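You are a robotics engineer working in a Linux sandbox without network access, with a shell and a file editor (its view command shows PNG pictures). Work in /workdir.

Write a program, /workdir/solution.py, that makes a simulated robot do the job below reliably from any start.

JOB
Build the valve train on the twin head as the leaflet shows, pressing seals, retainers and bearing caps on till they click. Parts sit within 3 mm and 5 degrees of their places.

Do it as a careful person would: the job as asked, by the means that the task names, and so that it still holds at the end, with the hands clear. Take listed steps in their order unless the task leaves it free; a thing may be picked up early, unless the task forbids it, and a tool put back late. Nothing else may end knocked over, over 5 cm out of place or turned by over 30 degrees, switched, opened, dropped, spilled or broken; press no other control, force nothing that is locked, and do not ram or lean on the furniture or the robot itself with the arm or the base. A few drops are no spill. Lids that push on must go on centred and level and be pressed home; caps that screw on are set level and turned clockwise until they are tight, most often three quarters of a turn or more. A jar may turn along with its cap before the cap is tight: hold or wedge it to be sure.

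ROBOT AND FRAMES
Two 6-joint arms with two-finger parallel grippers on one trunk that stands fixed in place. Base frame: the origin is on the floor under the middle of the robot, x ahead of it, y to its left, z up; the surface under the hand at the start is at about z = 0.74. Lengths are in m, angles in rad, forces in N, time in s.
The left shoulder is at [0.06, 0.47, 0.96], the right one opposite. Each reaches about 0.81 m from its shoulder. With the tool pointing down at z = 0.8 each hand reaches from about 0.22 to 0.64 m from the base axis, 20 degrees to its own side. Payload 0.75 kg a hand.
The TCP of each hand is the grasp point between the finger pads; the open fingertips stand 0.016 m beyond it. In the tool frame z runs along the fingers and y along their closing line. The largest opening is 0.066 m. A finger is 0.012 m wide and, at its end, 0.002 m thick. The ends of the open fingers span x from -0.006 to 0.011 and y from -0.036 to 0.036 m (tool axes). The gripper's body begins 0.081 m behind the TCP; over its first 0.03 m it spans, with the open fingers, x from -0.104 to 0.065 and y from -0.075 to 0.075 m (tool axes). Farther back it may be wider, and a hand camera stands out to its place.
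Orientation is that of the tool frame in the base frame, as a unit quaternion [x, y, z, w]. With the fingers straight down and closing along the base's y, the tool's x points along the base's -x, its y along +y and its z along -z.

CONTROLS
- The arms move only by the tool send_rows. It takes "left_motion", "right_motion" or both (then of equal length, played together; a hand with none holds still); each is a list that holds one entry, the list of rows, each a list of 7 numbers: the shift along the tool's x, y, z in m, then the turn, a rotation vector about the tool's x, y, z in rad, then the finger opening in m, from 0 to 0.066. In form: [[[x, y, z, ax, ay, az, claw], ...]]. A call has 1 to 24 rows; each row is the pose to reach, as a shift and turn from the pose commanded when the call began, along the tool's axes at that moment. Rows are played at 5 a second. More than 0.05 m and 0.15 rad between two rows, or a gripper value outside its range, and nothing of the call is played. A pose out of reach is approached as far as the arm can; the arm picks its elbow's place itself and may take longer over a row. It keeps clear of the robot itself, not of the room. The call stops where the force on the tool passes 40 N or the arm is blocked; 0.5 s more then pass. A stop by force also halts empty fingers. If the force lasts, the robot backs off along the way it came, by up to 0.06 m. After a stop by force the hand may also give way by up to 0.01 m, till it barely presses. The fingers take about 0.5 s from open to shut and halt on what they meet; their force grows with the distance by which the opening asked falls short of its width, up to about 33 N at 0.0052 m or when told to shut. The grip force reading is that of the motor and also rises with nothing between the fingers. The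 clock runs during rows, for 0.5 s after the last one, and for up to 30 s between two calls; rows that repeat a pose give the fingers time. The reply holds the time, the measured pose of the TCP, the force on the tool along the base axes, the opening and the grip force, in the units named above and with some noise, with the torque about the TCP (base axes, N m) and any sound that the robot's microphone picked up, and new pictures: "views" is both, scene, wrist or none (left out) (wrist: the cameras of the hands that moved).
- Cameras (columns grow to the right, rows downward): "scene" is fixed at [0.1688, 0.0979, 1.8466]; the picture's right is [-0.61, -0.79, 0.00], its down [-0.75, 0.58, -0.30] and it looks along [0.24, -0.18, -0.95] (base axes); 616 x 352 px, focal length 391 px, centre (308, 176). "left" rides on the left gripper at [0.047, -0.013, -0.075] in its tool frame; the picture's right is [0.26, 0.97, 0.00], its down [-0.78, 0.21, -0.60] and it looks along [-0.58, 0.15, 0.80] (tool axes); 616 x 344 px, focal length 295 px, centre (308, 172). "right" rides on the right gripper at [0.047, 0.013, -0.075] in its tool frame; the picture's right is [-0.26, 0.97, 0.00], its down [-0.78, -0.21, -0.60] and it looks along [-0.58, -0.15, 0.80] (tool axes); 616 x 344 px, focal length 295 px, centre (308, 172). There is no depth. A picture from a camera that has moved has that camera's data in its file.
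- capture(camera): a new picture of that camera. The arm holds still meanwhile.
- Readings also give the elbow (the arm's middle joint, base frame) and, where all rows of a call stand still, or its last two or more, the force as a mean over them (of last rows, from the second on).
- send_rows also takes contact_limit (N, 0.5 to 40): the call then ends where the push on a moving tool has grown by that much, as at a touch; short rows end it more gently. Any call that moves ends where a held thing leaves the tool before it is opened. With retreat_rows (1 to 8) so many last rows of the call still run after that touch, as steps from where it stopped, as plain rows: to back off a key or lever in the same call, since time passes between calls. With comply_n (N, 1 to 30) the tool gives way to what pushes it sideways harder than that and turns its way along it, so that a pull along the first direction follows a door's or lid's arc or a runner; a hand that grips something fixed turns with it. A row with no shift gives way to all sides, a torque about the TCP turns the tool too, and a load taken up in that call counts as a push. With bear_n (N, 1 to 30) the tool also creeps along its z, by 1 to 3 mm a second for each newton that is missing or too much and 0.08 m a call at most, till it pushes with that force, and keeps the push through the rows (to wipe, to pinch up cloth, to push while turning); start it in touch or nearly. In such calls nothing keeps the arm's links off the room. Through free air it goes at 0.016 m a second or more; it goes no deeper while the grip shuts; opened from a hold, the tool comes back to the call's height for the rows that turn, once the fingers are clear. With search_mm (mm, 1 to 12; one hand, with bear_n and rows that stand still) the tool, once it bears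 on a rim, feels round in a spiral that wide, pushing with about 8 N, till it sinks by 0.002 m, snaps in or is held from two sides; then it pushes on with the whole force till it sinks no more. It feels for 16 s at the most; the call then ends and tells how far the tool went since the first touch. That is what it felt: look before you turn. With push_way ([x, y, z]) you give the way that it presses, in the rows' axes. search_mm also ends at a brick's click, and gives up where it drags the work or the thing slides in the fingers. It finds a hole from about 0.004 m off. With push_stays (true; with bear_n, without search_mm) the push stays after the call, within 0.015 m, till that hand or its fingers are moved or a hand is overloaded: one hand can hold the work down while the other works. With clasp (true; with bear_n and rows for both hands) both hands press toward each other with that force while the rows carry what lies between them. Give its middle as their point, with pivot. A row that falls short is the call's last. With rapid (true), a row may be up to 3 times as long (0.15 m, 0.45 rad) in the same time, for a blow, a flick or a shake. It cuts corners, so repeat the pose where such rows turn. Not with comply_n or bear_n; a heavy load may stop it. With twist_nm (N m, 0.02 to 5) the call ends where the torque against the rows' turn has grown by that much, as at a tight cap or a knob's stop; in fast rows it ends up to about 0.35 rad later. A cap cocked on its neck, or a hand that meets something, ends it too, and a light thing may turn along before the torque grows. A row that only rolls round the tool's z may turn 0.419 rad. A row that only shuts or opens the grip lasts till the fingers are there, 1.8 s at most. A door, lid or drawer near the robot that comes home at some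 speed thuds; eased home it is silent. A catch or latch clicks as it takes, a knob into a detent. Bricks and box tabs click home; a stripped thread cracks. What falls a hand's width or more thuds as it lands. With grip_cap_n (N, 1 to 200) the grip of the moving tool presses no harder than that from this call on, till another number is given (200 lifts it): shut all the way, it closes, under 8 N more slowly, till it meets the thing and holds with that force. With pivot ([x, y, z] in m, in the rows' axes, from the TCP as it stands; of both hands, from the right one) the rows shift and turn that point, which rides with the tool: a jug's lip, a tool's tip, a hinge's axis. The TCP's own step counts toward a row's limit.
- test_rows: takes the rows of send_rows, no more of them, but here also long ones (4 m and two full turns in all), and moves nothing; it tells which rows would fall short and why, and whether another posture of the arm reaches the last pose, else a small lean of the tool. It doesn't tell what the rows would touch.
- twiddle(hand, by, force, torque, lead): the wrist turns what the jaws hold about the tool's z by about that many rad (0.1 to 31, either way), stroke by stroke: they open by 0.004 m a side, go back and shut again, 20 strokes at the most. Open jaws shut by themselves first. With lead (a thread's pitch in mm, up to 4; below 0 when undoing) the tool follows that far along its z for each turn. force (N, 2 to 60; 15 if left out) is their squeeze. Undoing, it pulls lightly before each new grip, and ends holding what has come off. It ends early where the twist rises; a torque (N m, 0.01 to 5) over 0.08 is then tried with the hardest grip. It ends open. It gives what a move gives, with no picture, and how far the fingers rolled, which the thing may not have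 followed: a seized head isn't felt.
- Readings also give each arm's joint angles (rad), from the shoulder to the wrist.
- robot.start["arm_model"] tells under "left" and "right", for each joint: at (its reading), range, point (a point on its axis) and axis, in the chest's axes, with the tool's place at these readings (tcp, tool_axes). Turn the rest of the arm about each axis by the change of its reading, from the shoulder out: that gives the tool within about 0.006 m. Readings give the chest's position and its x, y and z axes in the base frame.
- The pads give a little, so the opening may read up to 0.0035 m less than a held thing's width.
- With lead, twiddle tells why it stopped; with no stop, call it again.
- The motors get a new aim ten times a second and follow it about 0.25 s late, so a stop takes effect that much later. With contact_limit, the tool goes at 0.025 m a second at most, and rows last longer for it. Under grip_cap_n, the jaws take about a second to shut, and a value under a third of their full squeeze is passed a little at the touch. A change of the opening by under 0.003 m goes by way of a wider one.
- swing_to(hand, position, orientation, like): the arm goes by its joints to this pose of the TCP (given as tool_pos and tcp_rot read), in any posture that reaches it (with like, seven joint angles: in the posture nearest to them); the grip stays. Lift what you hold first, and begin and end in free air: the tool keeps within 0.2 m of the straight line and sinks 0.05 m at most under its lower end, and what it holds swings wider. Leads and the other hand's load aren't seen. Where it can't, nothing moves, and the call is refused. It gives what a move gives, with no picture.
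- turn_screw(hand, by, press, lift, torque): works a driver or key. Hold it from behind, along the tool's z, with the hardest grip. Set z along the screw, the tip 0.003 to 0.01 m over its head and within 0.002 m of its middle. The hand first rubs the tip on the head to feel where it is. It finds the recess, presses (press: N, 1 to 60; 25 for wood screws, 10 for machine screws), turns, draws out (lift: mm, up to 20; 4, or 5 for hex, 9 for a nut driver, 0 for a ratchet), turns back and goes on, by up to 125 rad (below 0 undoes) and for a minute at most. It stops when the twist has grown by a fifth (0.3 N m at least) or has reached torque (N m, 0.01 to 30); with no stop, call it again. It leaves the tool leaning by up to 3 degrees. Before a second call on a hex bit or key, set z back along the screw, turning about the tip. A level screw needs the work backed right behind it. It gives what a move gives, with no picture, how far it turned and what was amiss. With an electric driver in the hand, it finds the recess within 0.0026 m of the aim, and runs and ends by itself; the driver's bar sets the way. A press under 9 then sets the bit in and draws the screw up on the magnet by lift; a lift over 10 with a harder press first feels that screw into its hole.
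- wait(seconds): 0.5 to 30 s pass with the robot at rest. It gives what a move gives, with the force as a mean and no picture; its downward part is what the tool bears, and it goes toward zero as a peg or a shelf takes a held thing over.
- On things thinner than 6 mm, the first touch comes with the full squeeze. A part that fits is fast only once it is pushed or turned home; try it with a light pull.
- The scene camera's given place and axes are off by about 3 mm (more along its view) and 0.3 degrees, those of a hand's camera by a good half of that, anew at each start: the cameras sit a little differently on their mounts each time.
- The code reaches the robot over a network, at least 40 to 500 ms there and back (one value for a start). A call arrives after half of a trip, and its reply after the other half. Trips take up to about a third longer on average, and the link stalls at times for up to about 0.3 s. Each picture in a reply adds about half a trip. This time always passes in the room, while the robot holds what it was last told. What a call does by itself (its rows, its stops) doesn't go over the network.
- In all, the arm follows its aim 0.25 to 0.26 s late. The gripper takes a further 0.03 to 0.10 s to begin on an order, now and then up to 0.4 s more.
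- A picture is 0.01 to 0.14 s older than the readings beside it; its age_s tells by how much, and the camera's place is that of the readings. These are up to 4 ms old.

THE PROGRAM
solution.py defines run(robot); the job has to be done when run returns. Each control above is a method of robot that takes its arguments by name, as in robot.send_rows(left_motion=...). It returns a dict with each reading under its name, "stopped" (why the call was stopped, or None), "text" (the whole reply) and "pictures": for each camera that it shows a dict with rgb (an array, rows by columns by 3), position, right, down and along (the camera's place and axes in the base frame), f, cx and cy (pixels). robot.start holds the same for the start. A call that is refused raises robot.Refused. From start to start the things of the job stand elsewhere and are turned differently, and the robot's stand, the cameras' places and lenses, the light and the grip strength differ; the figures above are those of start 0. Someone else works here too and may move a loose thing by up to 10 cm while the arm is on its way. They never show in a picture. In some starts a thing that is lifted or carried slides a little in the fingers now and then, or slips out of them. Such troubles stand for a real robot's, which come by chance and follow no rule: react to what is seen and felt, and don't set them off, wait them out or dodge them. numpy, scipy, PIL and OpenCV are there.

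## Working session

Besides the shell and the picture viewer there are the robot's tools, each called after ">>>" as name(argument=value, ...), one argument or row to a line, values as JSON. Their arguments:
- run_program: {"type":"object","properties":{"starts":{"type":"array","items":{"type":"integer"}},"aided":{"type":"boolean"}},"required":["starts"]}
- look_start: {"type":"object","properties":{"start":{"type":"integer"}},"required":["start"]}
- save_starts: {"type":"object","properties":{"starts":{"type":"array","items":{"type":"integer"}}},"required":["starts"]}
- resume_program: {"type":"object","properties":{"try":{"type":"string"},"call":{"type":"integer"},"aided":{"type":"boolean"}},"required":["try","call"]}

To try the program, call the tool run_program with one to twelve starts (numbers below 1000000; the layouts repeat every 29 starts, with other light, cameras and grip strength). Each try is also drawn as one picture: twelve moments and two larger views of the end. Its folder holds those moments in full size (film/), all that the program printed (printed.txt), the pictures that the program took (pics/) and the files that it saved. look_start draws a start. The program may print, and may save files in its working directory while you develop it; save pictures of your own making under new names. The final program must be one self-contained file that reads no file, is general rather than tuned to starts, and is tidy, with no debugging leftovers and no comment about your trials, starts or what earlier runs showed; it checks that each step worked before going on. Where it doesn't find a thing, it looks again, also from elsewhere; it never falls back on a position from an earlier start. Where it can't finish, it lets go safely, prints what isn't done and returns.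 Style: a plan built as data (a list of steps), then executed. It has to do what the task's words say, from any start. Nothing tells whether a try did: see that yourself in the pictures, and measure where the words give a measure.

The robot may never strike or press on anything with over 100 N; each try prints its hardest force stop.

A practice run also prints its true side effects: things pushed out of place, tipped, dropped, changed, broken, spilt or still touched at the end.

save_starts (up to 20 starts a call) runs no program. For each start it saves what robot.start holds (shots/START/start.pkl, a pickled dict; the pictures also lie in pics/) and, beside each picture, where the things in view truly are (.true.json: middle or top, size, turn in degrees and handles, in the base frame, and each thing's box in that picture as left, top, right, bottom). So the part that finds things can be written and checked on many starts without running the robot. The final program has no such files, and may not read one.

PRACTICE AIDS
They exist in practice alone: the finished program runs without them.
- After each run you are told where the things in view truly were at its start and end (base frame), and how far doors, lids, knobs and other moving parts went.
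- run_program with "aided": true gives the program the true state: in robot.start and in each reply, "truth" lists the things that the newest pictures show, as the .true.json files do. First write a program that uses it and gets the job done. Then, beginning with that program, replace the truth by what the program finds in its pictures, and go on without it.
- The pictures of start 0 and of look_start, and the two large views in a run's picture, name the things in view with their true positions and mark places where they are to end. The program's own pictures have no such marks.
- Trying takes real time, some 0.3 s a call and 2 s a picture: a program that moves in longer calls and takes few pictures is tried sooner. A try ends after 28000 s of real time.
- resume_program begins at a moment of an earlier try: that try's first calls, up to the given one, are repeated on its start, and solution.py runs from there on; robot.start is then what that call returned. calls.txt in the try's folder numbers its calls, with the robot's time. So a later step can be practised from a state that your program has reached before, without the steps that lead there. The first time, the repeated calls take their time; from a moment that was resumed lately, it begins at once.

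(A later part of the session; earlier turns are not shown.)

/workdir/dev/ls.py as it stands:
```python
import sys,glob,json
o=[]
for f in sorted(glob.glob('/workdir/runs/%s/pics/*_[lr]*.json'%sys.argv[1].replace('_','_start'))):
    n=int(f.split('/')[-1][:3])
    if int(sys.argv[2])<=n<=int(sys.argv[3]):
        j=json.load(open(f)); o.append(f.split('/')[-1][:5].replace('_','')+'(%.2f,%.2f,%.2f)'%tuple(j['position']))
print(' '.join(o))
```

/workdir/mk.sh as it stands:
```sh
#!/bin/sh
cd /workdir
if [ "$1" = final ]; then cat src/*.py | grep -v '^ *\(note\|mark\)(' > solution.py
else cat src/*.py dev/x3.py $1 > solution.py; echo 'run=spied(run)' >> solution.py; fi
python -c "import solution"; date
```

View /workdir/v/a.png

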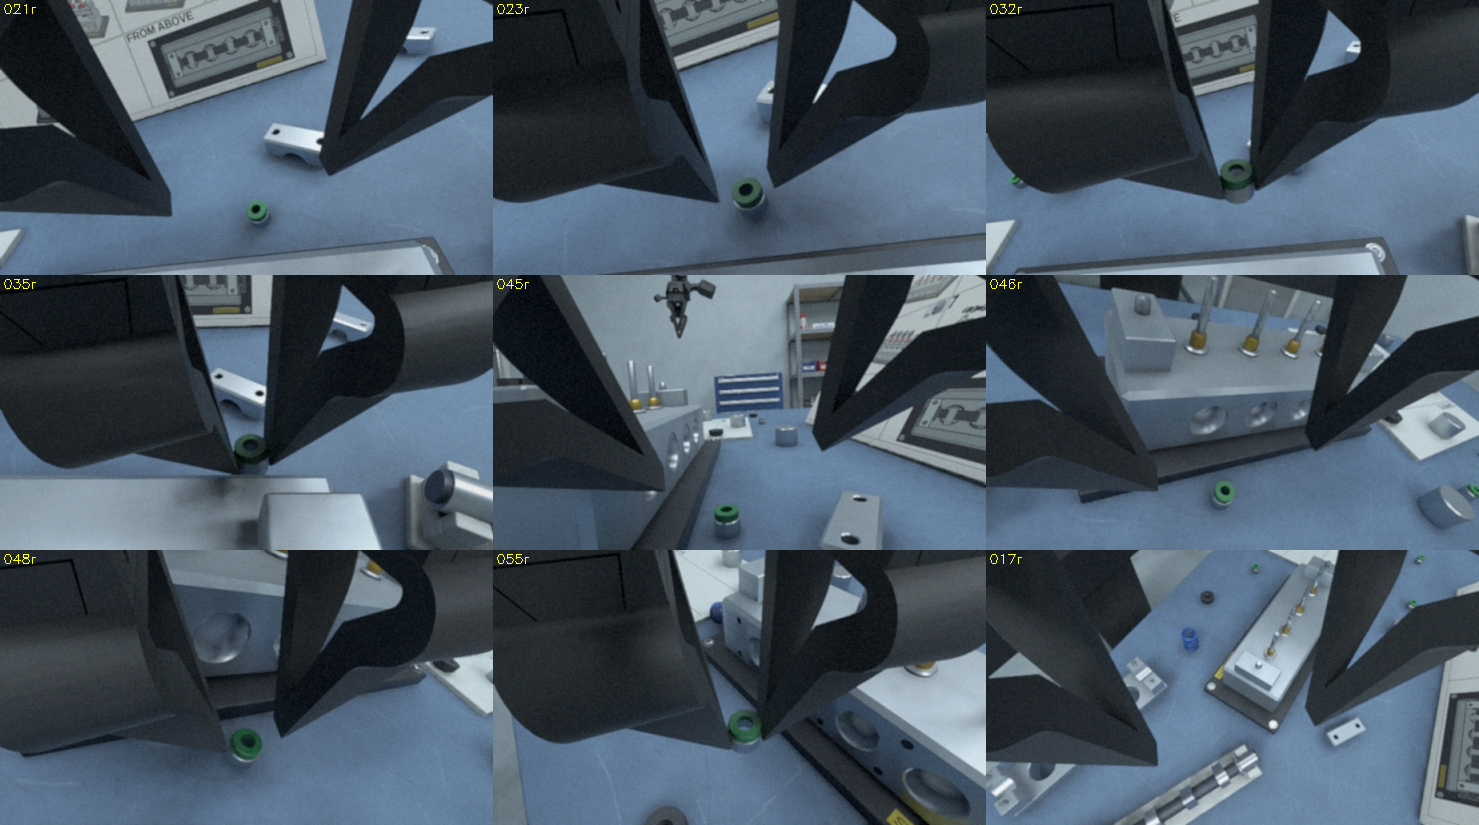

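```bash
cd /workdir; export OMP_NUM_THREADS=1; cat > dev/t_bal2.py <<'E'
import sys,glob,numpy as np
from PIL import Image
M=np.array([100.,130,165])
def est(px,usual,rel):
    r,g,b=(px*M/usual if rel else px).T
    m=(b>1.35*r)&(b<2.2*r)&(b>1.1*g)&(b<1.5*g)&(px[:,1]>60)
    return np.median(px[m],0) if m.sum()>500 else usual
for d in ['029_start151','029_start155','029_start157','029_start152','027_start134','029_start153','027_start128']:
    for h in('left','right'):
        o=n=M; rows=[]
        for f in sorted(glob.glob('/workdir/runs/'+d+'/pics/*_%s.png'%h))[1:]:
            px=np.array(Image.open(f).convert('RGB'))[::4,::4].reshape(-1,3)+1.0
            o=est(px,o,0); n=est(px,n,1); rows.append((o[2]/o[0],n[2]/n[0],n[1]/o[1]))
        a=np.array(rows)
        print(d,h[0],'old',np.round(np.percentile(a[:,0],[0,10,50,100]),2),'new',np.round(np.percentile(a[:,1],[0,10,50,100]),2),'bright',np.round(np.percentile(a[:,2],[0,10,50,90,100]),2))
E
python dev/t_bal2.py; ./mk.sh final; cp solution.py old/final_030.py; cp -r src old/src12; diff old/final_029.py solution.py; awk 'length>130' solution.py | wc -l; python -m pyflakes solution.py 2>&1 | head
```

```text
029_start151 l old [1.4  1.5  1.99 2.07] new [1.99 2.02 2.04 2.19] bright [0.58 0.69 0.94 0.97 1.  ]
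029_start151 r old [1.69 1.72 1.75 1.82] new [1.72 1.73 1.76 1.83] bright [0.99 1.   1.   1.01 1.02]
029_start155 l old [1.47 1.77 1.92 1.98] new [1.91 1.93 1.95 2.04] bright [0.78 0.9  0.98 1.   1.01]
029_start155 r old [1.65 1.78 1.83 1.9 ] new [1.81 1.83 1.86 1.92] bright [0.93 0.98 1.   1.01 1.03]
029_start157 l old [1.44 1.45 1.47 1.51] new [1.44 1.45 1.47 1.51] bright [0.99 0.99 1.   1.   1.  ]
029_start157 r old [1.58 1.6  1.63 1.67] new [1.58 1.6  1.63 1.67] bright [0.98 0.99 1.   1.   1.  ]
029_start152 l old [1.58 1.6  1.62 1.71] new [1.58 1.6  1.62 1.71] bright [0.99 0.99 1.   1.   1.01]
029_start152 r old [1.52 1.53 1.56 1.6 ] new [1.51 1.53 1.55 1.6 ] bright [0.97 0.99 1.   1.   1.  ]
027_start134 l old [1.55 1.63 1.65 1.74] new [1.56 1.63 1.65 1.74] bright [0.99 1.   1.   1.   1.01]
027_start134 r old [1.46 1.47 1.53 1.57] new [1.46 1.47 1.52 1.56] bright [0.99 0.99 1.   1.   1.  ]
029_start153 l old [1.55 1.8  1.84 1.89] new [1.71 1.83 1.86 1.93] bright [0.86 0.98 0.99 1.   1.04]
029_start153 r old [1.59 1.61 1.63 1.71] new [1.59 1.61 1.63 1.71] bright [0.98 0.99 1.   1.   1.  ]
027_start128 l old [1.52 1.53 1.54 1.63] new [1.52 1.53 1.54 1.61] bright [0.99 0.99 1.   1.   1.  ]
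027_start128 r old [1.56 1.58 1.6  1.66] new [1.54 1.58 1.6  1.65] bright [0.99 0.99 1.   1.   1.  ]
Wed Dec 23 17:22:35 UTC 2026
389c389
<         """Takes the mat's colour as the measure of the light; the usual one where little mat shows."""
---
>         """Takes the mat's colour, known by its usual hue, as the measure of the light; the usual one if little mat shows."""
391,392c391,392
<         red, green, blue = pixels.T
<         matlike = (blue > 1.35 * red) & (blue < 2.2 * red) & (blue > 1.1 * green) & (blue < 1.5 * green) & (green > 60)
---
>         red, green, blue = (pixels * MAT_COLOUR / usual).T
>         matlike = (blue > 1.35 * red) & (blue < 2.2 * red) & (blue > 1.1 * green) & (blue < 1.5 * green) & (pixels[:, 1] > 60)
1503c1503,1506
<         """A part's score, lowered where the eye has been deceived, among the head's many edges and in a seated twin."""
---
>         """A part's score, lowered where the eye has been deceived, among the head's many edges and in a seated twin.
> 
>         What seems to stand right over a seated twin is that twin.
>         """
1507,1508c1510,1513
<         buried = on_block and any(kind.shape.distance(seat.inv(ends)).min() < -4 * MM for kind, seat in self.seated
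<                                   if kind is part.kind)
---
>         twins = [seat for kind, seat in self.seated if on_block and kind is part.kind]
>         if abs(part.pose.r[2, 2]) > 0.9 and any(norm(((self.head @ seat).p - part.middle)[:2]) < 12 * MM for seat in twins):
>             return 0
>         buried = any(part.kind.shape.distance(seat.inv(ends)).min() < -4 * MM for seat in twins)
1922c1927
<         if part.score > 0.15 and not collides(part, others + bodies * (world.seat_under(part) is None)):
---
>         if part.score > 0.15 and world.belief(part) and not collides(part, others + bodies * (world.seat_under(part) is None)):
0
python3.13: No module named pyflakes
```

>>> run_program(
  starts=[180,190,162,163,164,165,166,167,168,169,170,171],
)

```text
start 180: the program ran to its end; ended at 1057 s after 586 calls; force stops 0; side effects: none; picture: runs/031_start180/film.png
truly, at the start (base frame, m): blue valve spring middle [0.237, 0.231, 0.752], turned -95.0 degrees; bucket tappet middle [0.422, 0.436, 0.755], turned -14.0 degrees; blue valve spring middle [0.35, 0.21, 0.764], turned -84.0 degrees; bucket tappet middle [0.537, 0.087, 0.752], turned -173.0 degrees; blue valve spring middle [0.622, -0.063, 0.758], turned 75.0 degrees; bucket tappet middle [0.617, 0.098, 0.752], turned 9.0 degrees; blue valve spring middle [0.329, 0.515, 0.758], turned 70.0 degrees; bucket tappet middle [0.583, 0.246, 0.752], turned -30.0 degrees; cam housing middle [0.293, -0.338, 0.764], turned 113.0 degrees; camshaft middle [0.531, -0.087, 0.756], turned 87.0 degrees; stem seal middle [0.243, 0.312, 0.746], turned 5.0 degrees; spring retainer middle [0.561, 0.419, 0.745], turned 34.0 degrees; stem seal middle [0.507, 0.304, 0.752], turned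 -145.0 degrees; spring retainer middle [0.419, 0.242, 0.751], turned 126.0 degrees; stem seal middle [0.552, 0.133, 0.746], turned -179.0 degrees; spring retainer middle [0.652, 0.472, 0.745], turned -18.0 degrees
truly, at the end (base frame, m): bucket tappet middle [0.425, 0.021, 0.838], turned -174.0 degrees; bucket tappet middle [0.425, -0.063, 0.838], turned -24.0 degrees; bucket tappet middle [0.425, -0.021, 0.838], turned -46.0 degrees; cam housing middle [0.425, 0.0, 0.846], turned -90.0 degrees; camshaft middle [0.425, -0.005, 0.863], turned -90.0 degrees; bearing cap middle [0.425, 0.098, 0.872], turned -90.0 degrees; bearing cap middle [0.425, -0.098, 0.872], turned -90.0 degrees; camshaft rest middle [0.395, -0.3, 0.755], turned -90.0 degrees; kitting board middle [0.395, 0.299, 0.743], turned -90.0 degrees
Done: press the four stem seals on, green side up, till they click
Done: set the four valve springs over the stems
spring retainer: it is not where it was seen
Done: press the four spring retainers on till they click
Done: set the cam housing on its dowels
Done: put the four tappets in, closed side up
Done: lay the camshaft in, its sprocket at the label's end
Done: press the two bearing caps on till they click

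start 190: the program ran to its end; ended at 1182 s after 603 calls; force stops 0; side effects: none; picture: runs/031_start190/film.png
truly, at the start (base frame, m): blue valve spring middle [0.32, 0.385, 0.764], turned -177.0 degrees; bucket tappet middle [0.469, 0.585, 0.752], turned 97.0 degrees; blue valve spring middle [0.422, 0.35, 0.764], turned 69.0 degrees; bucket tappet middle [0.208, 0.381, 0.752], turned -160.0 degrees; blue valve spring middle [0.311, 0.23, 0.758], turned -85.0 degrees; bucket tappet middle [0.645, 0.286, 0.752], turned 57.0 degrees; blue valve spring middle [0.517, 0.333, 0.764], turned 130.0 degrees; bucket tappet middle [0.497, 0.401, 0.758], turned 18.0 degrees; cam housing middle [0.272, -0.326, 0.764], turned 91.0 degrees; camshaft middle [0.388, -0.204, 0.77], turned -87.0 degrees; spring retainer middle [0.541, 0.258, 0.745], turned 166.0 degrees; stem seal middle [0.554, 0.194, 0.746], turned -159.0 degrees; spring retainer middle [0.26, 0.17, 0.745], turned 29.0 degrees; stem seal middle [0.37, 0.604, 0.746], turned -92.0 degrees; spring retainer middle [0.668, 0.418, 0.745], turned -54.0 degrees; spring retainer middle [0.41, 0.58, 0.745], turned -23.0 degrees
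truly, at the end (base frame, m): bucket tappet middle [0.425, 0.163, 0.838], turned 24.0 degrees; bucket tappet middle [0.425, 0.037, 0.838], turned -56.0 degrees; bucket tappet middle [0.425, 0.079, 0.838], turned 18.0 degrees; bucket tappet middle [0.425, 0.121, 0.838], turned -11.0 degrees; cam housing middle [0.425, 0.1, 0.846], turned -90.0 degrees; camshaft middle [0.425, 0.095, 0.863], turned -90.0 degrees; bearing cap middle [0.425, 0.198, 0.872], turned -90.0 degrees; bearing cap middle [0.425, 0.002, 0.872], turned 90.0 degrees; kitting board middle [0.395, 0.4, 0.743], turned -90.0 degrees; camshaft rest middle [0.387, -0.199, 0.755], turned -87.0 degrees
Done: press the four stem seals on, green side up, till they click
Done: set the four valve springs over the stems
Done: press the four spring retainers on till they click
Done: set the cam housing on its dowels
tappet: the fingers met something on their way down
Done: put the four tappets in, closed side up
camshaft: it has slipped out of the fingers
Done: lay the camshaft in, its sprocket at the label's end
bearing cap: it has gone from under the fingers
bearing cap: the fingers met something on their way down
Done: press the two bearing caps on till they click

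start 162: the program ran to its end; ended at 1021 s after 563 calls; force stops 0; side effects: none; picture: runs/031_start162/film.png
truly, at the start (base frame, m): blue valve spring middle [0.589, 0.113, 0.758], turned 53.0 degrees; bucket tappet middle [0.308, 0.499, 0.752], turned -10.0 degrees; blue valve spring middle [0.525, 0.127, 0.758], turned -153.0 degrees; bucket tappet middle [0.302, 0.107, 0.752], turned -111.0 degrees; bucket tappet middle [0.265, 0.177, 0.756], turned 86.0 degrees; blue valve spring middle [0.27, 0.281, 0.764], turned 137.0 degrees; bucket tappet middle [0.264, 0.039, 0.752], turned 120.0 degrees; cam housing middle [0.305, -0.281, 0.764], turned -91.0 degrees; camshaft middle [0.601, -0.403, 0.756], turned 111.0 degrees; stem seal middle [0.336, -0.021, 0.746], turned -118.0 degrees; stem seal middle [0.699, 0.269, 0.746], turned 128.0 degrees; spring retainer middle [0.523, 0.062, 0.745], turned 144.0 degrees; stem seal middle [0.527, 0.148, 0.746], turned -15.0 degrees; spring retainer middle [0.297, -0.019, 0.745], turned -8.0 degrees; stem seal middle [0.664, 0.225, 0.746], turned 134.0 degrees; spring retainer middle [0.512, 0.226, 0.751], turned -80.0 degrees
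truly, at the end (base frame, m): bucket tappet middle [0.425, 0.021, 0.838], turned -160.0 degrees; bucket tappet middle [0.425, 0.063, 0.838], turned -112.0 degrees; bucket tappet middle [0.425, -0.021, 0.839], turned 180.0 degrees; bucket tappet middle [0.425, -0.063, 0.838], turned 135.0 degrees; cam housing middle [0.425, 0.0, 0.846], turned 90.0 degrees; camshaft middle [0.425, -0.005, 0.863], turned -90.0 degrees; bearing cap middle [0.425, -0.098, 0.872], turned 91.0 degrees; bearing cap middle [0.425, 0.098, 0.872], turned 90.0 degrees; camshaft rest middle [0.395, -0.3, 0.755], turned -90.0 degrees; kitting board middle [0.395, 0.3, 0.743], turned -90.0 degrees
Done: press the four stem seals on, green side up, till they click
Done: set the four valve springs over the stems
spring retainer: it has gone from under the fingers
Done: press the four spring retainers on till they click
Done: set the cam housing on its dowels
Done: put the four tappets in, closed side up
Done: lay the camshaft in, its sprocket at the label's end
Done: press the two bearing caps on till they click

start 163: the program ran to its end; ended at 1119 s after 589 calls; force stops 0; side effects: none; picture: runs/031_start163/film.png
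truly, at the start (base frame, m): blue valve spring middle [0.474, 0.497, 0.752], turned -178.0 degrees; bucket tappet middle [0.432, 0.545, 0.752], turned 164.0 degrees; blue valve spring middle [0.318, 0.095, 0.758], turned -85.0 degrees; bucket tappet middle [0.229, 0.274, 0.752], turned 160.0 degrees; blue valve spring middle [0.601, 0.131, 0.758], turned -46.0 degrees; bucket tappet middle [0.7, 0.3, 0.752], turned 173.0 degrees; blue valve spring middle [0.334, 0.018, 0.758], turned -83.0 degrees; bucket tappet middle [0.529, 0.286, 0.758], turned -2.0 degrees; cam housing middle [0.298, -0.266, 0.764], turned -74.0 degrees; camshaft middle [0.541, -0.187, 0.756], turned -77.0 degrees; stem seal middle [0.245, 0.323, 0.747], turned 89.0 degrees; spring retainer middle [0.299, 0.247, 0.751], turned 90.0 degrees; spring retainer middle [0.303, 0.546, 0.745], turned 134.0 degrees; spring retainer middle [0.282, 0.426, 0.751], turned 57.0 degrees; spring retainer middle [0.608, 0.302, 0.745], turned 141.0 degrees; bearing cap middle [0.629, -0.319, 0.749], turned 90.0 degrees
truly, at the end (base frame, m): bucket tappet middle [0.425, 0.071, 0.838], turned 104.0 degrees; bucket tappet middle [0.425, 0.029, 0.838], turned -80.0 degrees; bucket tappet middle [0.425, -0.013, 0.839], turned 128.0 degrees; bucket tappet middle [0.425, 0.113, 0.838], turned -47.0 degrees; cam housing middle [0.425, 0.05, 0.846], turned -90.0 degrees; camshaft middle [0.425, 0.046, 0.863], turned -90.0 degrees; bearing cap middle [0.425, -0.048, 0.872], turned 90.0 degrees; bearing cap middle [0.425, 0.148, 0.872], turned 90.0 degrees; kitting board middle [0.395, 0.35, 0.743], turned -90.0 degrees; camshaft rest middle [0.395, -0.25, 0.755], turned -90.0 degrees
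stem seal: it has gone from under the fingers
Done: press the four stem seals on, green side up, till they click
valve spring: it has shifted too far in the fingers
Done: set the four valve springs over the stems
Done: press the four spring retainers on till they click
Done: set the cam housing on its dowels
Done: put the four tappets in, closed side up
Done: lay the camshaft in, its sprocket at the label's end
Done: press the two bearing caps on till they click

start 164: the program ran to its end; ended at 921 s after 520 calls; force stops 0; side effects: none; picture: runs/031_start164/film.png
truly, at the start (base frame, m): blue valve spring middle [0.385, 0.391, 0.758], turned -137.0 degrees; bucket tappet middle [0.231, 0.251, 0.752], turned 90.0 degrees; blue valve spring middle [0.284, 0.008, 0.758], turned 25.0 degrees; bucket tappet middle [0.505, 0.092, 0.758], turned -26.0 degrees; blue valve spring middle [0.324, 0.374, 0.758], turned 83.0 degrees; bucket tappet middle [0.554, -0.115, 0.752], turned -142.0 degrees; blue valve spring middle [0.263, 0.412, 0.758], turned -95.0 degrees; bucket tappet middle [0.335, 0.035, 0.752], turned -161.0 degrees; cam housing middle [0.333, -0.444, 0.764], turned 87.0 degrees; camshaft middle [0.436, -0.447, 0.77], turned -79.0 degrees; spring retainer middle [0.344, -0.021, 0.745], turned -144.0 degrees; stem seal middle [0.331, 0.123, 0.752], turned 94.0 degrees; spring retainer middle [0.576, 0.32, 0.745], turned 24.0 degrees; spring retainer middle [0.412, 0.265, 0.751], turned 78.0 degrees; stem seal middle [0.326, -0.097, 0.746], turned 114.0 degrees; spring retainer middle [0.247, -0.139, 0.745], turned -81.0 degrees
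truly, at the end (base frame, m): bucket tappet middle [0.425, -0.037, 0.838], turned 150.0 degrees; bucket tappet middle [0.425, -0.079, 0.838], turned -57.0 degrees; bucket tappet middle [0.425, -0.121, 0.838], turned -128.0 degrees; bucket tappet middle [0.425, -0.163, 0.838], turned -132.0 degrees; cam housing middle [0.425, -0.1, 0.846], turned -90.0 degrees; camshaft middle [0.425, -0.106, 0.863], turned -90.0 degrees; bearing cap middle [0.425, -0.198, 0.872], turned -90.0 degrees; bearing cap middle [0.425, -0.002, 0.872], turned -89.0 degrees; camshaft rest middle [0.433, -0.442, 0.755], turned -79.0 degrees; kitting board middle [0.397, 0.198, 0.743], turned -91.0 degrees
Done: press the four stem seals on, green side up, till they click
Done: set the four valve springs over the stems
Done: press the four spring retainers on till they click
Done: set the cam housing on its dowels
Done: put the four tappets in, closed side up
Done: lay the camshaft in, its sprocket at the label's end
Done: press the two bearing caps on till they click

start 165: the program ran to its end; ended at 1088 s after 553 calls; force stops 0; side effects: none; picture: runs/031_start165/film.png
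truly, at the start (base frame, m): blue valve spring middle [0.365, 0.412, 0.764], turned -127.0 degrees; bucket tappet middle [0.54, 0.251, 0.758], turned -52.0 degrees; blue valve spring middle [0.26, 0.472, 0.758], turned 152.0 degrees; bucket tappet middle [0.523, 0.125, 0.752], turned -19.0 degrees; blue valve spring middle [0.601, 0.196, 0.758], turned -88.0 degrees; bucket tappet middle [0.563, 0.019, 0.752], turned 111.0 degrees; blue valve spring middle [0.321, -0.094, 0.758], turned 13.0 degrees; bucket tappet middle [0.399, 0.534, 0.752], turned 18.0 degrees; cam housing middle [0.259, -0.331, 0.764], turned -81.0 degrees; camshaft middle [0.407, -0.272, 0.77], turned -65.0 degrees; spring retainer middle [0.254, 0.037, 0.745], turned -139.0 degrees; stem seal middle [0.472, 0.494, 0.746], turned -176.0 degrees; spring retainer middle [0.322, -0.03, 0.745], turned 117.0 degrees; stem seal middle [0.581, 0.367, 0.746], turned 117.0 degrees; spring retainer middle [0.299, 0.171, 0.749], turned -44.0 degrees; bearing cap middle [0.581, -0.073, 0.749], turned 29.0 degrees
truly, at the end (base frame, m): bucket tappet middle [0.425, -0.021, 0.838], turned -82.0 degrees; bucket tappet middle [0.425, -0.063, 0.838], turned 96.0 degrees; bucket tappet middle [0.425, 0.021, 0.839], turned -43.0 degrees; cam housing middle [0.425, 0.0, 0.846], turned -90.0 degrees; camshaft middle [0.425, -0.006, 0.863], turned -90.0 degrees; bearing cap middle [0.425, 0.098, 0.872], turned 90.0 degrees; bearing cap middle [0.425, -0.098, 0.872], turned 90.0 degrees; kitting board middle [0.41, 0.295, 0.743], turned -93.0 degrees; camshaft rest middle [0.403, -0.268, 0.755], turned -65.0 degrees
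Done: press the four stem seals on, green side up, till they click
Done: set the four valve springs over the stems
Done: press the four spring retainers on till they click
Done: set the cam housing on its dowels
Done: put the four tappets in, closed side up
Done: lay the camshaft in, its sprocket at the label's end
Done: press the two bearing caps on till they click

start 166: the program ran to its end; ended at 994 s after 582 calls; force stops 0; side effects: none; picture: runs/031_start166/film.png
truly, at the start (base frame, m): blue valve spring middle [0.509, 0.064, 0.758], turned 88.0 degrees; bucket tappet middle [0.285, 0.33, 0.758], turned -53.0 degrees; blue valve spring middle [0.529, 0.228, 0.758], turned 76.0 degrees; bucket tappet middle [0.456, 0.201, 0.758], turned -11.0 degrees; blue valve spring middle [0.559, 0.093, 0.758], turned -11.0 degrees; bucket tappet middle [0.511, 0.282, 0.752], turned -120.0 degrees; blue valve spring middle [0.213, -0.002, 0.758], turned -167.0 degrees; bucket tappet middle [0.522, -0.14, 0.752], turned -21.0 degrees; cam housing middle [0.25, -0.291, 0.764], turned -94.0 degrees; camshaft middle [0.39, -0.375, 0.77], turned -103.0 degrees; stem seal middle [0.246, 0.126, 0.752], turned 159.0 degrees; spring retainer middle [0.208, 0.2, 0.749], turned 92.0 degrees; stem seal middle [0.357, 0.203, 0.752], turned 7.0 degrees; spring retainer middle [0.275, 0.033, 0.745], turned 11.0 degrees; stem seal middle [0.39, 0.383, 0.747], turned -6.0 degrees; spring retainer middle [0.367, 0.44, 0.745], turned -33.0 degrees
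truly, at the end (base frame, m): bucket tappet middle [0.375, -0.071, 0.838], turned 7.0 degrees; bucket tappet middle [0.375, -0.029, 0.838], turned -25.0 degrees; bucket tappet middle [0.375, 0.013, 0.838], turned -150.0 degrees; bucket tappet middle [0.375, -0.113, 0.838], turned 10.0 degrees; cam housing middle [0.375, -0.05, 0.846], turned -90.0 degrees; camshaft middle [0.375, -0.055, 0.863], turned -90.0 degrees; bearing cap middle [0.375, 0.048, 0.872], turned 91.0 degrees; bearing cap middle [0.375, -0.148, 0.872], turned -90.0 degrees; camshaft rest middle [0.388, -0.371, 0.755], turned -103.0 degrees; kitting board middle [0.347, 0.243, 0.743], turned -86.0 degrees
Done: press the four stem seals on, green side up, till they click
Done: set the four valve springs over the stems
Done: press the four spring retainers on till they click
Done: set the cam housing on its dowels
Done: put the four tappets in, closed side up
Done: lay the camshaft in, its sprocket at the label's end
Done: press the two bearing caps on till they click

start 167: the program ran to its end; ended at 1097 s after 549 calls; force stops 0; side effects: none; picture: runs/031_start167/film.png
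truly, at the start (base frame, m): blue valve spring middle [0.495, 0.206, 0.764], turned -145.0 degrees; bucket tappet middle [0.477, 0.075, 0.756], turned -98.0 degrees; blue valve spring middle [0.305, 0.305, 0.764], turned -31.0 degrees; bucket tappet middle [0.248, 0.406, 0.752], turned 119.0 degrees; blue valve spring middle [0.351, 0.127, 0.764], turned 56.0 degrees; bucket tappet middle [0.594, 0.123, 0.752], turned -118.0 degrees; blue valve spring middle [0.311, -0.04, 0.758], turned 90.0 degrees; bucket tappet middle [0.242, 0.131, 0.756], turned -158.0 degrees; cam housing middle [0.293, -0.411, 0.764], turned -101.0 degrees; camshaft middle [0.344, -0.255, 0.756], turned -180.0 degrees; stem seal middle [0.533, 0.363, 0.746], turned 103.0 degrees; spring retainer middle [0.254, 0.005, 0.745], turned -166.0 degrees; stem seal middle [0.366, 0.231, 0.752], turned 175.0 degrees; spring retainer middle [0.332, 0.022, 0.745], turned 20.0 degrees; stem seal middle [0.289, -0.142, 0.746], turned -91.0 degrees; spring retainer middle [0.563, -0.12, 0.745], turned 79.0 degrees
truly, at the end (base frame, m): bucket tappet middle [0.425, -0.079, 0.838], turned -94.0 degrees; bucket tappet middle [0.425, -0.121, 0.838], turned 45.0 degrees; bucket tappet middle [0.425, -0.037, 0.838], turned -162.0 degrees; cam housing middle [0.425, -0.1, 0.846], turned 90.0 degrees; camshaft middle [0.425, -0.106, 0.863], turned -90.0 degrees; bearing cap middle [0.425, -0.198, 0.872], turned 91.0 degrees; camshaft rest middle [0.395, -0.4, 0.755], turned -90.0 degrees; kitting board middle [0.383, 0.209, 0.743], turned -90.0 degrees
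stem seal: it has gone from under the fingers
Done: press the four stem seals on, green side up, till they click
Done: set the four valve springs over the stems
Done: press the four spring retainers on till they click
Done: set the cam housing on its dowels
tappet: it is not where it was seen
Done: put the four tappets in, closed side up
Done: lay the camshaft in, its sprocket at the label's end
Done: press the two bearing caps on till they click

start 168: the program ran to its end; ended at 1085 s after 578 calls; force stops 0; side effects: none; picture: runs/031_start168/film.png
truly, at the start (base frame, m): blue valve spring middle [0.53, 0.103, 0.758], turned 35.0 degrees; bucket tappet middle [0.404, 0.224, 0.758], turned 34.0 degrees; blue valve spring middle [0.554, 0.203, 0.764], turned 148.0 degrees; bucket tappet middle [0.645, -0.086, 0.752], turned 78.0 degrees; blue valve spring middle [0.321, 0.4, 0.752], turned -2.0 degrees; bucket tappet middle [0.589, 0.054, 0.752], turned 124.0 degrees; blue valve spring middle [0.468, 0.114, 0.752], turned 178.0 degrees; bucket tappet middle [0.318, 0.021, 0.752], turned 88.0 degrees; cam housing middle [0.345, -0.396, 0.764], turned -80.0 degrees; camshaft middle [0.526, -0.338, 0.756], turned 103.0 degrees; stem seal middle [0.359, 0.191, 0.752], turned 131.0 degrees; spring retainer middle [0.338, 0.094, 0.745], turned -123.0 degrees; stem seal middle [0.486, 0.25, 0.752], turned -28.0 degrees; spring retainer middle [0.363, 0.387, 0.75], turned 170.0 degrees; spring retainer middle [0.709, 0.299, 0.745], turned -18.0 degrees; stem seal middle [0.377, -0.147, 0.746], turned 13.0 degrees
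truly, at the end (base frame, m): bucket tappet middle [0.475, -0.029, 0.838], turned 96.0 degrees; bucket tappet middle [0.476, -0.113, 0.838], turned -178.0 degrees; bucket tappet middle [0.475, -0.071, 0.838], turned 72.0 degrees; cam housing middle [0.475, -0.05, 0.846], turned 90.0 degrees; camshaft middle [0.475, -0.056, 0.863], turned -90.0 degrees; bearing cap middle [0.475, 0.048, 0.872], turned 89.0 degrees; bearing cap middle [0.475, -0.148, 0.872], turned -89.0 degrees; camshaft rest middle [0.445, -0.35, 0.755], turned -90.0 degrees; kitting board middle [0.448, 0.262, 0.743], turned -87.0 degrees
Done: press the four stem seals on, green side up, till they click
Done: set the four valve springs over the stems
Done: press the four spring retainers on till they click
Done: set the cam housing on its dowels
Done: put the four tappets in, closed side up
Done: lay the camshaft in, its sprocket at the label's end
Done: press the two bearing caps on till they click

start 169: the program ran to its end; ended at 963 s after 494 calls; force stops 0; side effects: none; picture: runs/031_start169/film.png
truly, at the start (base frame, m): blue valve spring middle [0.236, 0.127, 0.758], turned 141.0 degrees; bucket tappet middle [0.434, 0.346, 0.758], turned -132.0 degrees; blue valve spring middle [0.283, 0.053, 0.758], turned 121.0 degrees; bucket tappet middle [0.624, 0.386, 0.752], turned 151.0 degrees; blue valve spring middle [0.592, 0.091, 0.758], turned 142.0 degrees; bucket tappet middle [0.568, -0.017, 0.752], turned -58.0 degrees; blue valve spring middle [0.439, 0.405, 0.764], turned -61.0 degrees; bucket tappet middle [0.535, 0.061, 0.752], turned 77.0 degrees; cam housing middle [0.281, -0.376, 0.764], turned 66.0 degrees; camshaft middle [0.575,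 -0.313, 0.756], turned 88.0 degrees; stem seal middle [0.443, 0.513, 0.746], turned -85.0 degrees; spring retainer middle [0.483, 0.203, 0.751], turned 163.0 degrees; stem seal middle [0.294, 0.458, 0.746], turned -109.0 degrees; spring retainer middle [0.326, 0.216, 0.751], turned -94.0 degrees; stem seal middle [0.435, 0.295, 0.752], turned -179.0 degrees; spring retainer middle [0.234, -0.075, 0.745], turned 146.0 degrees
truly, at the end (base frame, m): bucket tappet middle [0.425, -0.021, 0.838], turned 106.0 degrees; bucket tappet middle [0.425, -0.063, 0.838], turned -13.0 degrees; bucket tappet middle [0.425, 0.021, 0.838], turned 76.0 degrees; cam housing middle [0.425, 0.0, 0.846], turned -90.0 degrees; camshaft middle [0.425, -0.004, 0.863], turned -90.0 degrees; bearing cap middle [0.425, 0.098, 0.872], turned 90.0 degrees; bearing cap middle [0.425, -0.098, 0.872], turned -90.0 degrees; camshaft rest middle [0.395, -0.3, 0.755], turned -90.0 degrees; kitting board middle [0.395, 0.3, 0.743], turned -90.0 degrees
Done: press the four stem seals on, green side up, till they click
Done: set the four valve springs over the stems
Done: press the four spring retainers on till they click
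Done: set the cam housing on its dowels
Done: put the four tappets in, closed side up
Done: lay the camshaft in, its sprocket at the label's end
Done: press the two bearing caps on till they click

start 170: the program ran to its end; ended at 1065 s after 365 calls; force stops 0; side effects: vt spring3 on the floor; picture: runs/031_start170/film.png
truly, at the start (base frame, m): blue valve spring middle [0.48, 0.158, 0.764], turned 31.0 degrees; bucket tappet middle [0.476, 0.108, 0.758], turned 156.0 degrees; blue valve spring middle [0.683, 0.124, 0.758], turned -33.0 degrees; bucket tappet middle [0.358, -0.119, 0.752], turned 29.0 degrees; blue valve spring middle [0.57, -0.143, 0.758], turned 0.0 degrees; bucket tappet middle [0.602, -0.018, 0.752], turned 92.0 degrees; blue valve spring middle [0.278, 0.091, 0.758], turned -139.0 degrees; bucket tappet middle [0.639, 0.059, 0.752], turned -106.0 degrees; cam housing middle [0.358, -0.388, 0.764], turned 80.0 degrees; camshaft middle [0.558, -0.318, 0.756], turned 87.0 degrees; stem seal middle [0.429, 0.443, 0.746], turned 166.0 degrees; spring retainer middle [0.382, -0.036, 0.745], turned 149.0 degrees; stem seal middle [0.336, -0.034, 0.746], turned -143.0 degrees; spring retainer middle [0.368, 0.236, 0.751], turned -84.0 degrees; stem seal middle [0.44, 0.162, 0.752], turned 110.0 degrees; spring retainer middle [0.293, -0.067, 0.745], turned 48.0 degrees
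truly, at the end (base frame, m): blue valve spring middle [0.475, -0.037, 0.82], turned 47.0 degrees; bucket tappet middle [0.476, 0.108, 0.758], turned 156.0 degrees; blue valve spring middle [0.475, -0.121, 0.82], turned -60.0 degrees; bucket tappet middle [0.358, -0.119, 0.752], turned 29.0 degrees; blue valve spring middle [0.476, -0.079, 0.82], turned 60.0 degrees; bucket tappet middle [0.602, -0.018, 0.752], turned 92.0 degrees; blue valve spring middle [0.223, 0.219, 0.012], turned -105.0 degrees; bucket tappet middle [0.639, 0.059, 0.752], turned -106.0 degrees; cam housing middle [0.358, -0.388, 0.764], turned 80.0 degrees; camshaft middle [0.558, -0.318, 0.756], turned 87.0 degrees; spring retainer middle [0.382, -0.036, 0.745], turned 149.0 degrees; spring retainer middle [0.368, 0.236, 0.751], turned -84.0 degrees; spring retainer middle [0.293, -0.067, 0.745], turned 48.0 degrees; spring retainer middle [0.574, 0.14, 0.751], turned 8.0 degrees; bearing cap middle [0.618, -0.145, 0.749], turned -164.0 degrees; bearing cap middle [0.537, -0.502, 0.749], turned -50.0 degrees
stem seal: it has gone from under the fingers
Done: press the four stem seals on, green side up, till they click
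valve spring: it has slipped out of the fingers
Giving up: 1 of 4 seats for a valve spring are still empty
Not done: set the four valve springs over the stems
Not done: press the four spring retainers on till they click
Not done: set the cam housing on its dowels
Not done: put the four tappets in, closed side up
Not done: lay the camshaft in, its sprocket at the label's end
Not done: press the two bearing caps on till they click

start 171: the program ran to its end; ended at 1053 s after 514 calls; force stops 0; side effects: none; picture: runs/031_start171/film.png
truly, at the start (base frame, m): blue valve spring middle [0.244, 0.14, 0.758], turned -32.0 degrees; bucket tappet middle [0.479, 0.246, 0.758], turned 93.0 degrees; blue valve spring middle [0.313, 0.151, 0.764], turned -163.0 degrees; bucket tappet middle [0.538, 0.231, 0.756], turned -120.0 degrees; blue valve spring middle [0.583, -0.116, 0.758], turned 170.0 degrees; bucket tappet middle [0.377, 0.174, 0.758], turned -91.0 degrees; blue valve spring middle [0.316, -0.094, 0.758], turned -49.0 degrees; bucket tappet middle [0.57, -0.013, 0.752], turned -97.0 degrees; cam housing middle [0.292, -0.38, 0.764], turned 70.0 degrees; camshaft middle [0.445, -0.422, 0.77], turned -80.0 degrees; spring retainer middle [0.613, 0.161, 0.745], turned 96.0 degrees; stem seal middle [0.541, 0.327, 0.746], turned 90.0 degrees; spring retainer middle [0.371, 0.307, 0.751], turned -91.0 degrees; stem seal middle [0.562, 0.062, 0.746], turned -72.0 degrees; spring retainer middle [0.472, 0.387, 0.745], turned 172.0 degrees; stem seal middle [0.404, 0.113, 0.752], turned 89.0 degrees
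truly, at the end (base frame, m): blue valve spring middle [0.425, -0.121, 0.82], turned -78.0 degrees; blue valve spring middle [0.425, -0.037, 0.82], turned 121.0 degrees; blue valve spring middle [0.425, -0.163, 0.82], turned -177.0 degrees; bucket tappet middle [0.425, -0.163, 0.838], turned -122.0 degrees; cam housing middle [0.425, -0.1, 0.846], turned -90.0 degrees; camshaft middle [0.425, -0.105, 0.863], turned -90.0 degrees; stem seal middle [0.425, -0.037, 0.812], turned -15.0 degrees; stem seal middle [0.425, -0.121, 0.812], turned 119.0 degrees; bearing cap middle [0.425, -0.002, 0.872], turned 90.0 degrees; bearing cap middle [0.425, -0.198, 0.872], turned -90.0 degrees; camshaft rest middle [0.441, -0.418, 0.755], turned -80.0 degrees; kitting board middle [0.395, 0.2, 0.743], turned -90.0 degrees
Done: press the four stem seals on, green side up, till they click
Done: set the four valve springs over the stems
Done: press the four spring retainers on till they click
Done: set the cam housing on its dowels
Done: put the four tappets in, closed side up
Done: lay the camshaft in, its sprocket at the label's end
Done: press the two bearing caps on till they click
```

```bash
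cd /workdir; export OMP_NUM_THREADS=1; cat dev/ends.py; python dev/ends.py 031; python dev/ls.py 031_170 90 260 | fold -w 200; ls runs/031_start171/film
```

```text
import sys,glob,cv2,numpy as np
ims=[]
for d in sorted(glob.glob(f'/workdir/runs/{sys.argv[1]}_start*')):
    f=sorted(glob.glob(d+'/film/*.png'))[-1]
    im=cv2.imread(f); h,w=im.shape[:2]
    im=im[int(h*.08):int(h*.72),int(w*.25):int(w*.68)]
    im=cv2.resize(im,(460,int(460*im.shape[0]/im.shape[1])),interpolation=cv2.INTER_CUBIC)
    cv2.putText(im,d.split('start')[1],(3,15),0,.6,(0,255,255),2); ims.append(im)
while len(ims)%4: ims.append(ims[0]*0)
cv2.imwrite('/workdir/v/a.png',np.vstack([np.hstack(ims[i:i+4]) for i in range(0,len(ims),4)]))
print(h,w)
400 640
090l(0.39,0.19,0.85) 096l(0.29,0.03,0.89) 105r(0.29,-0.05,0.90) 106r(0.30,-0.05,0.85) 112r(0.43,-0.15,0.96) 113r(0.43,-0.15,0.95) 135l(0.32,0.35,0.91) 136l(0.32,0.35,0.85) 141l(0.32,0.02,0.90) 149r(0.
29,-0.05,0.90) 151r(0.30,-0.04,0.85) 156r(0.43,-0.19,0.96) 157r(0.43,-0.19,0.95) 183r(0.23,0.03,0.91) 185r(0.24,0.04,0.86) 190r(0.35,-0.04,0.98) 195r(0.32,0.05,0.99) 199l(0.22,0.05,0.98) 203r(0.33,0.0
7,0.99) 204r(0.43,-0.05,0.99) 205r(0.28,0.04,0.97) 206r(0.44,0.05,1.00) 207r(0.50,-0.11,0.91) 209r(0.52,-0.12,0.86) 217r(0.43,-0.12,0.97) 218r(0.42,-0.12,0.97) 227r(0.42,-0.12,0.94) 241r(0.35,-0.16,0.
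99) 243l(0.44,0.25,0.89) 244l(0.44,0.23,0.85) 251l(0.42,0.02,0.95) 252l(0.42,0.02,0.94)
00_0s.png
01_39s.png
02_92s.png
03_135s.png
04_194s.png
05_274s.png
06_340s.png
07_466s.png
08_648s.png
09_844s.png
10_940s.png
11_1053s.png
```

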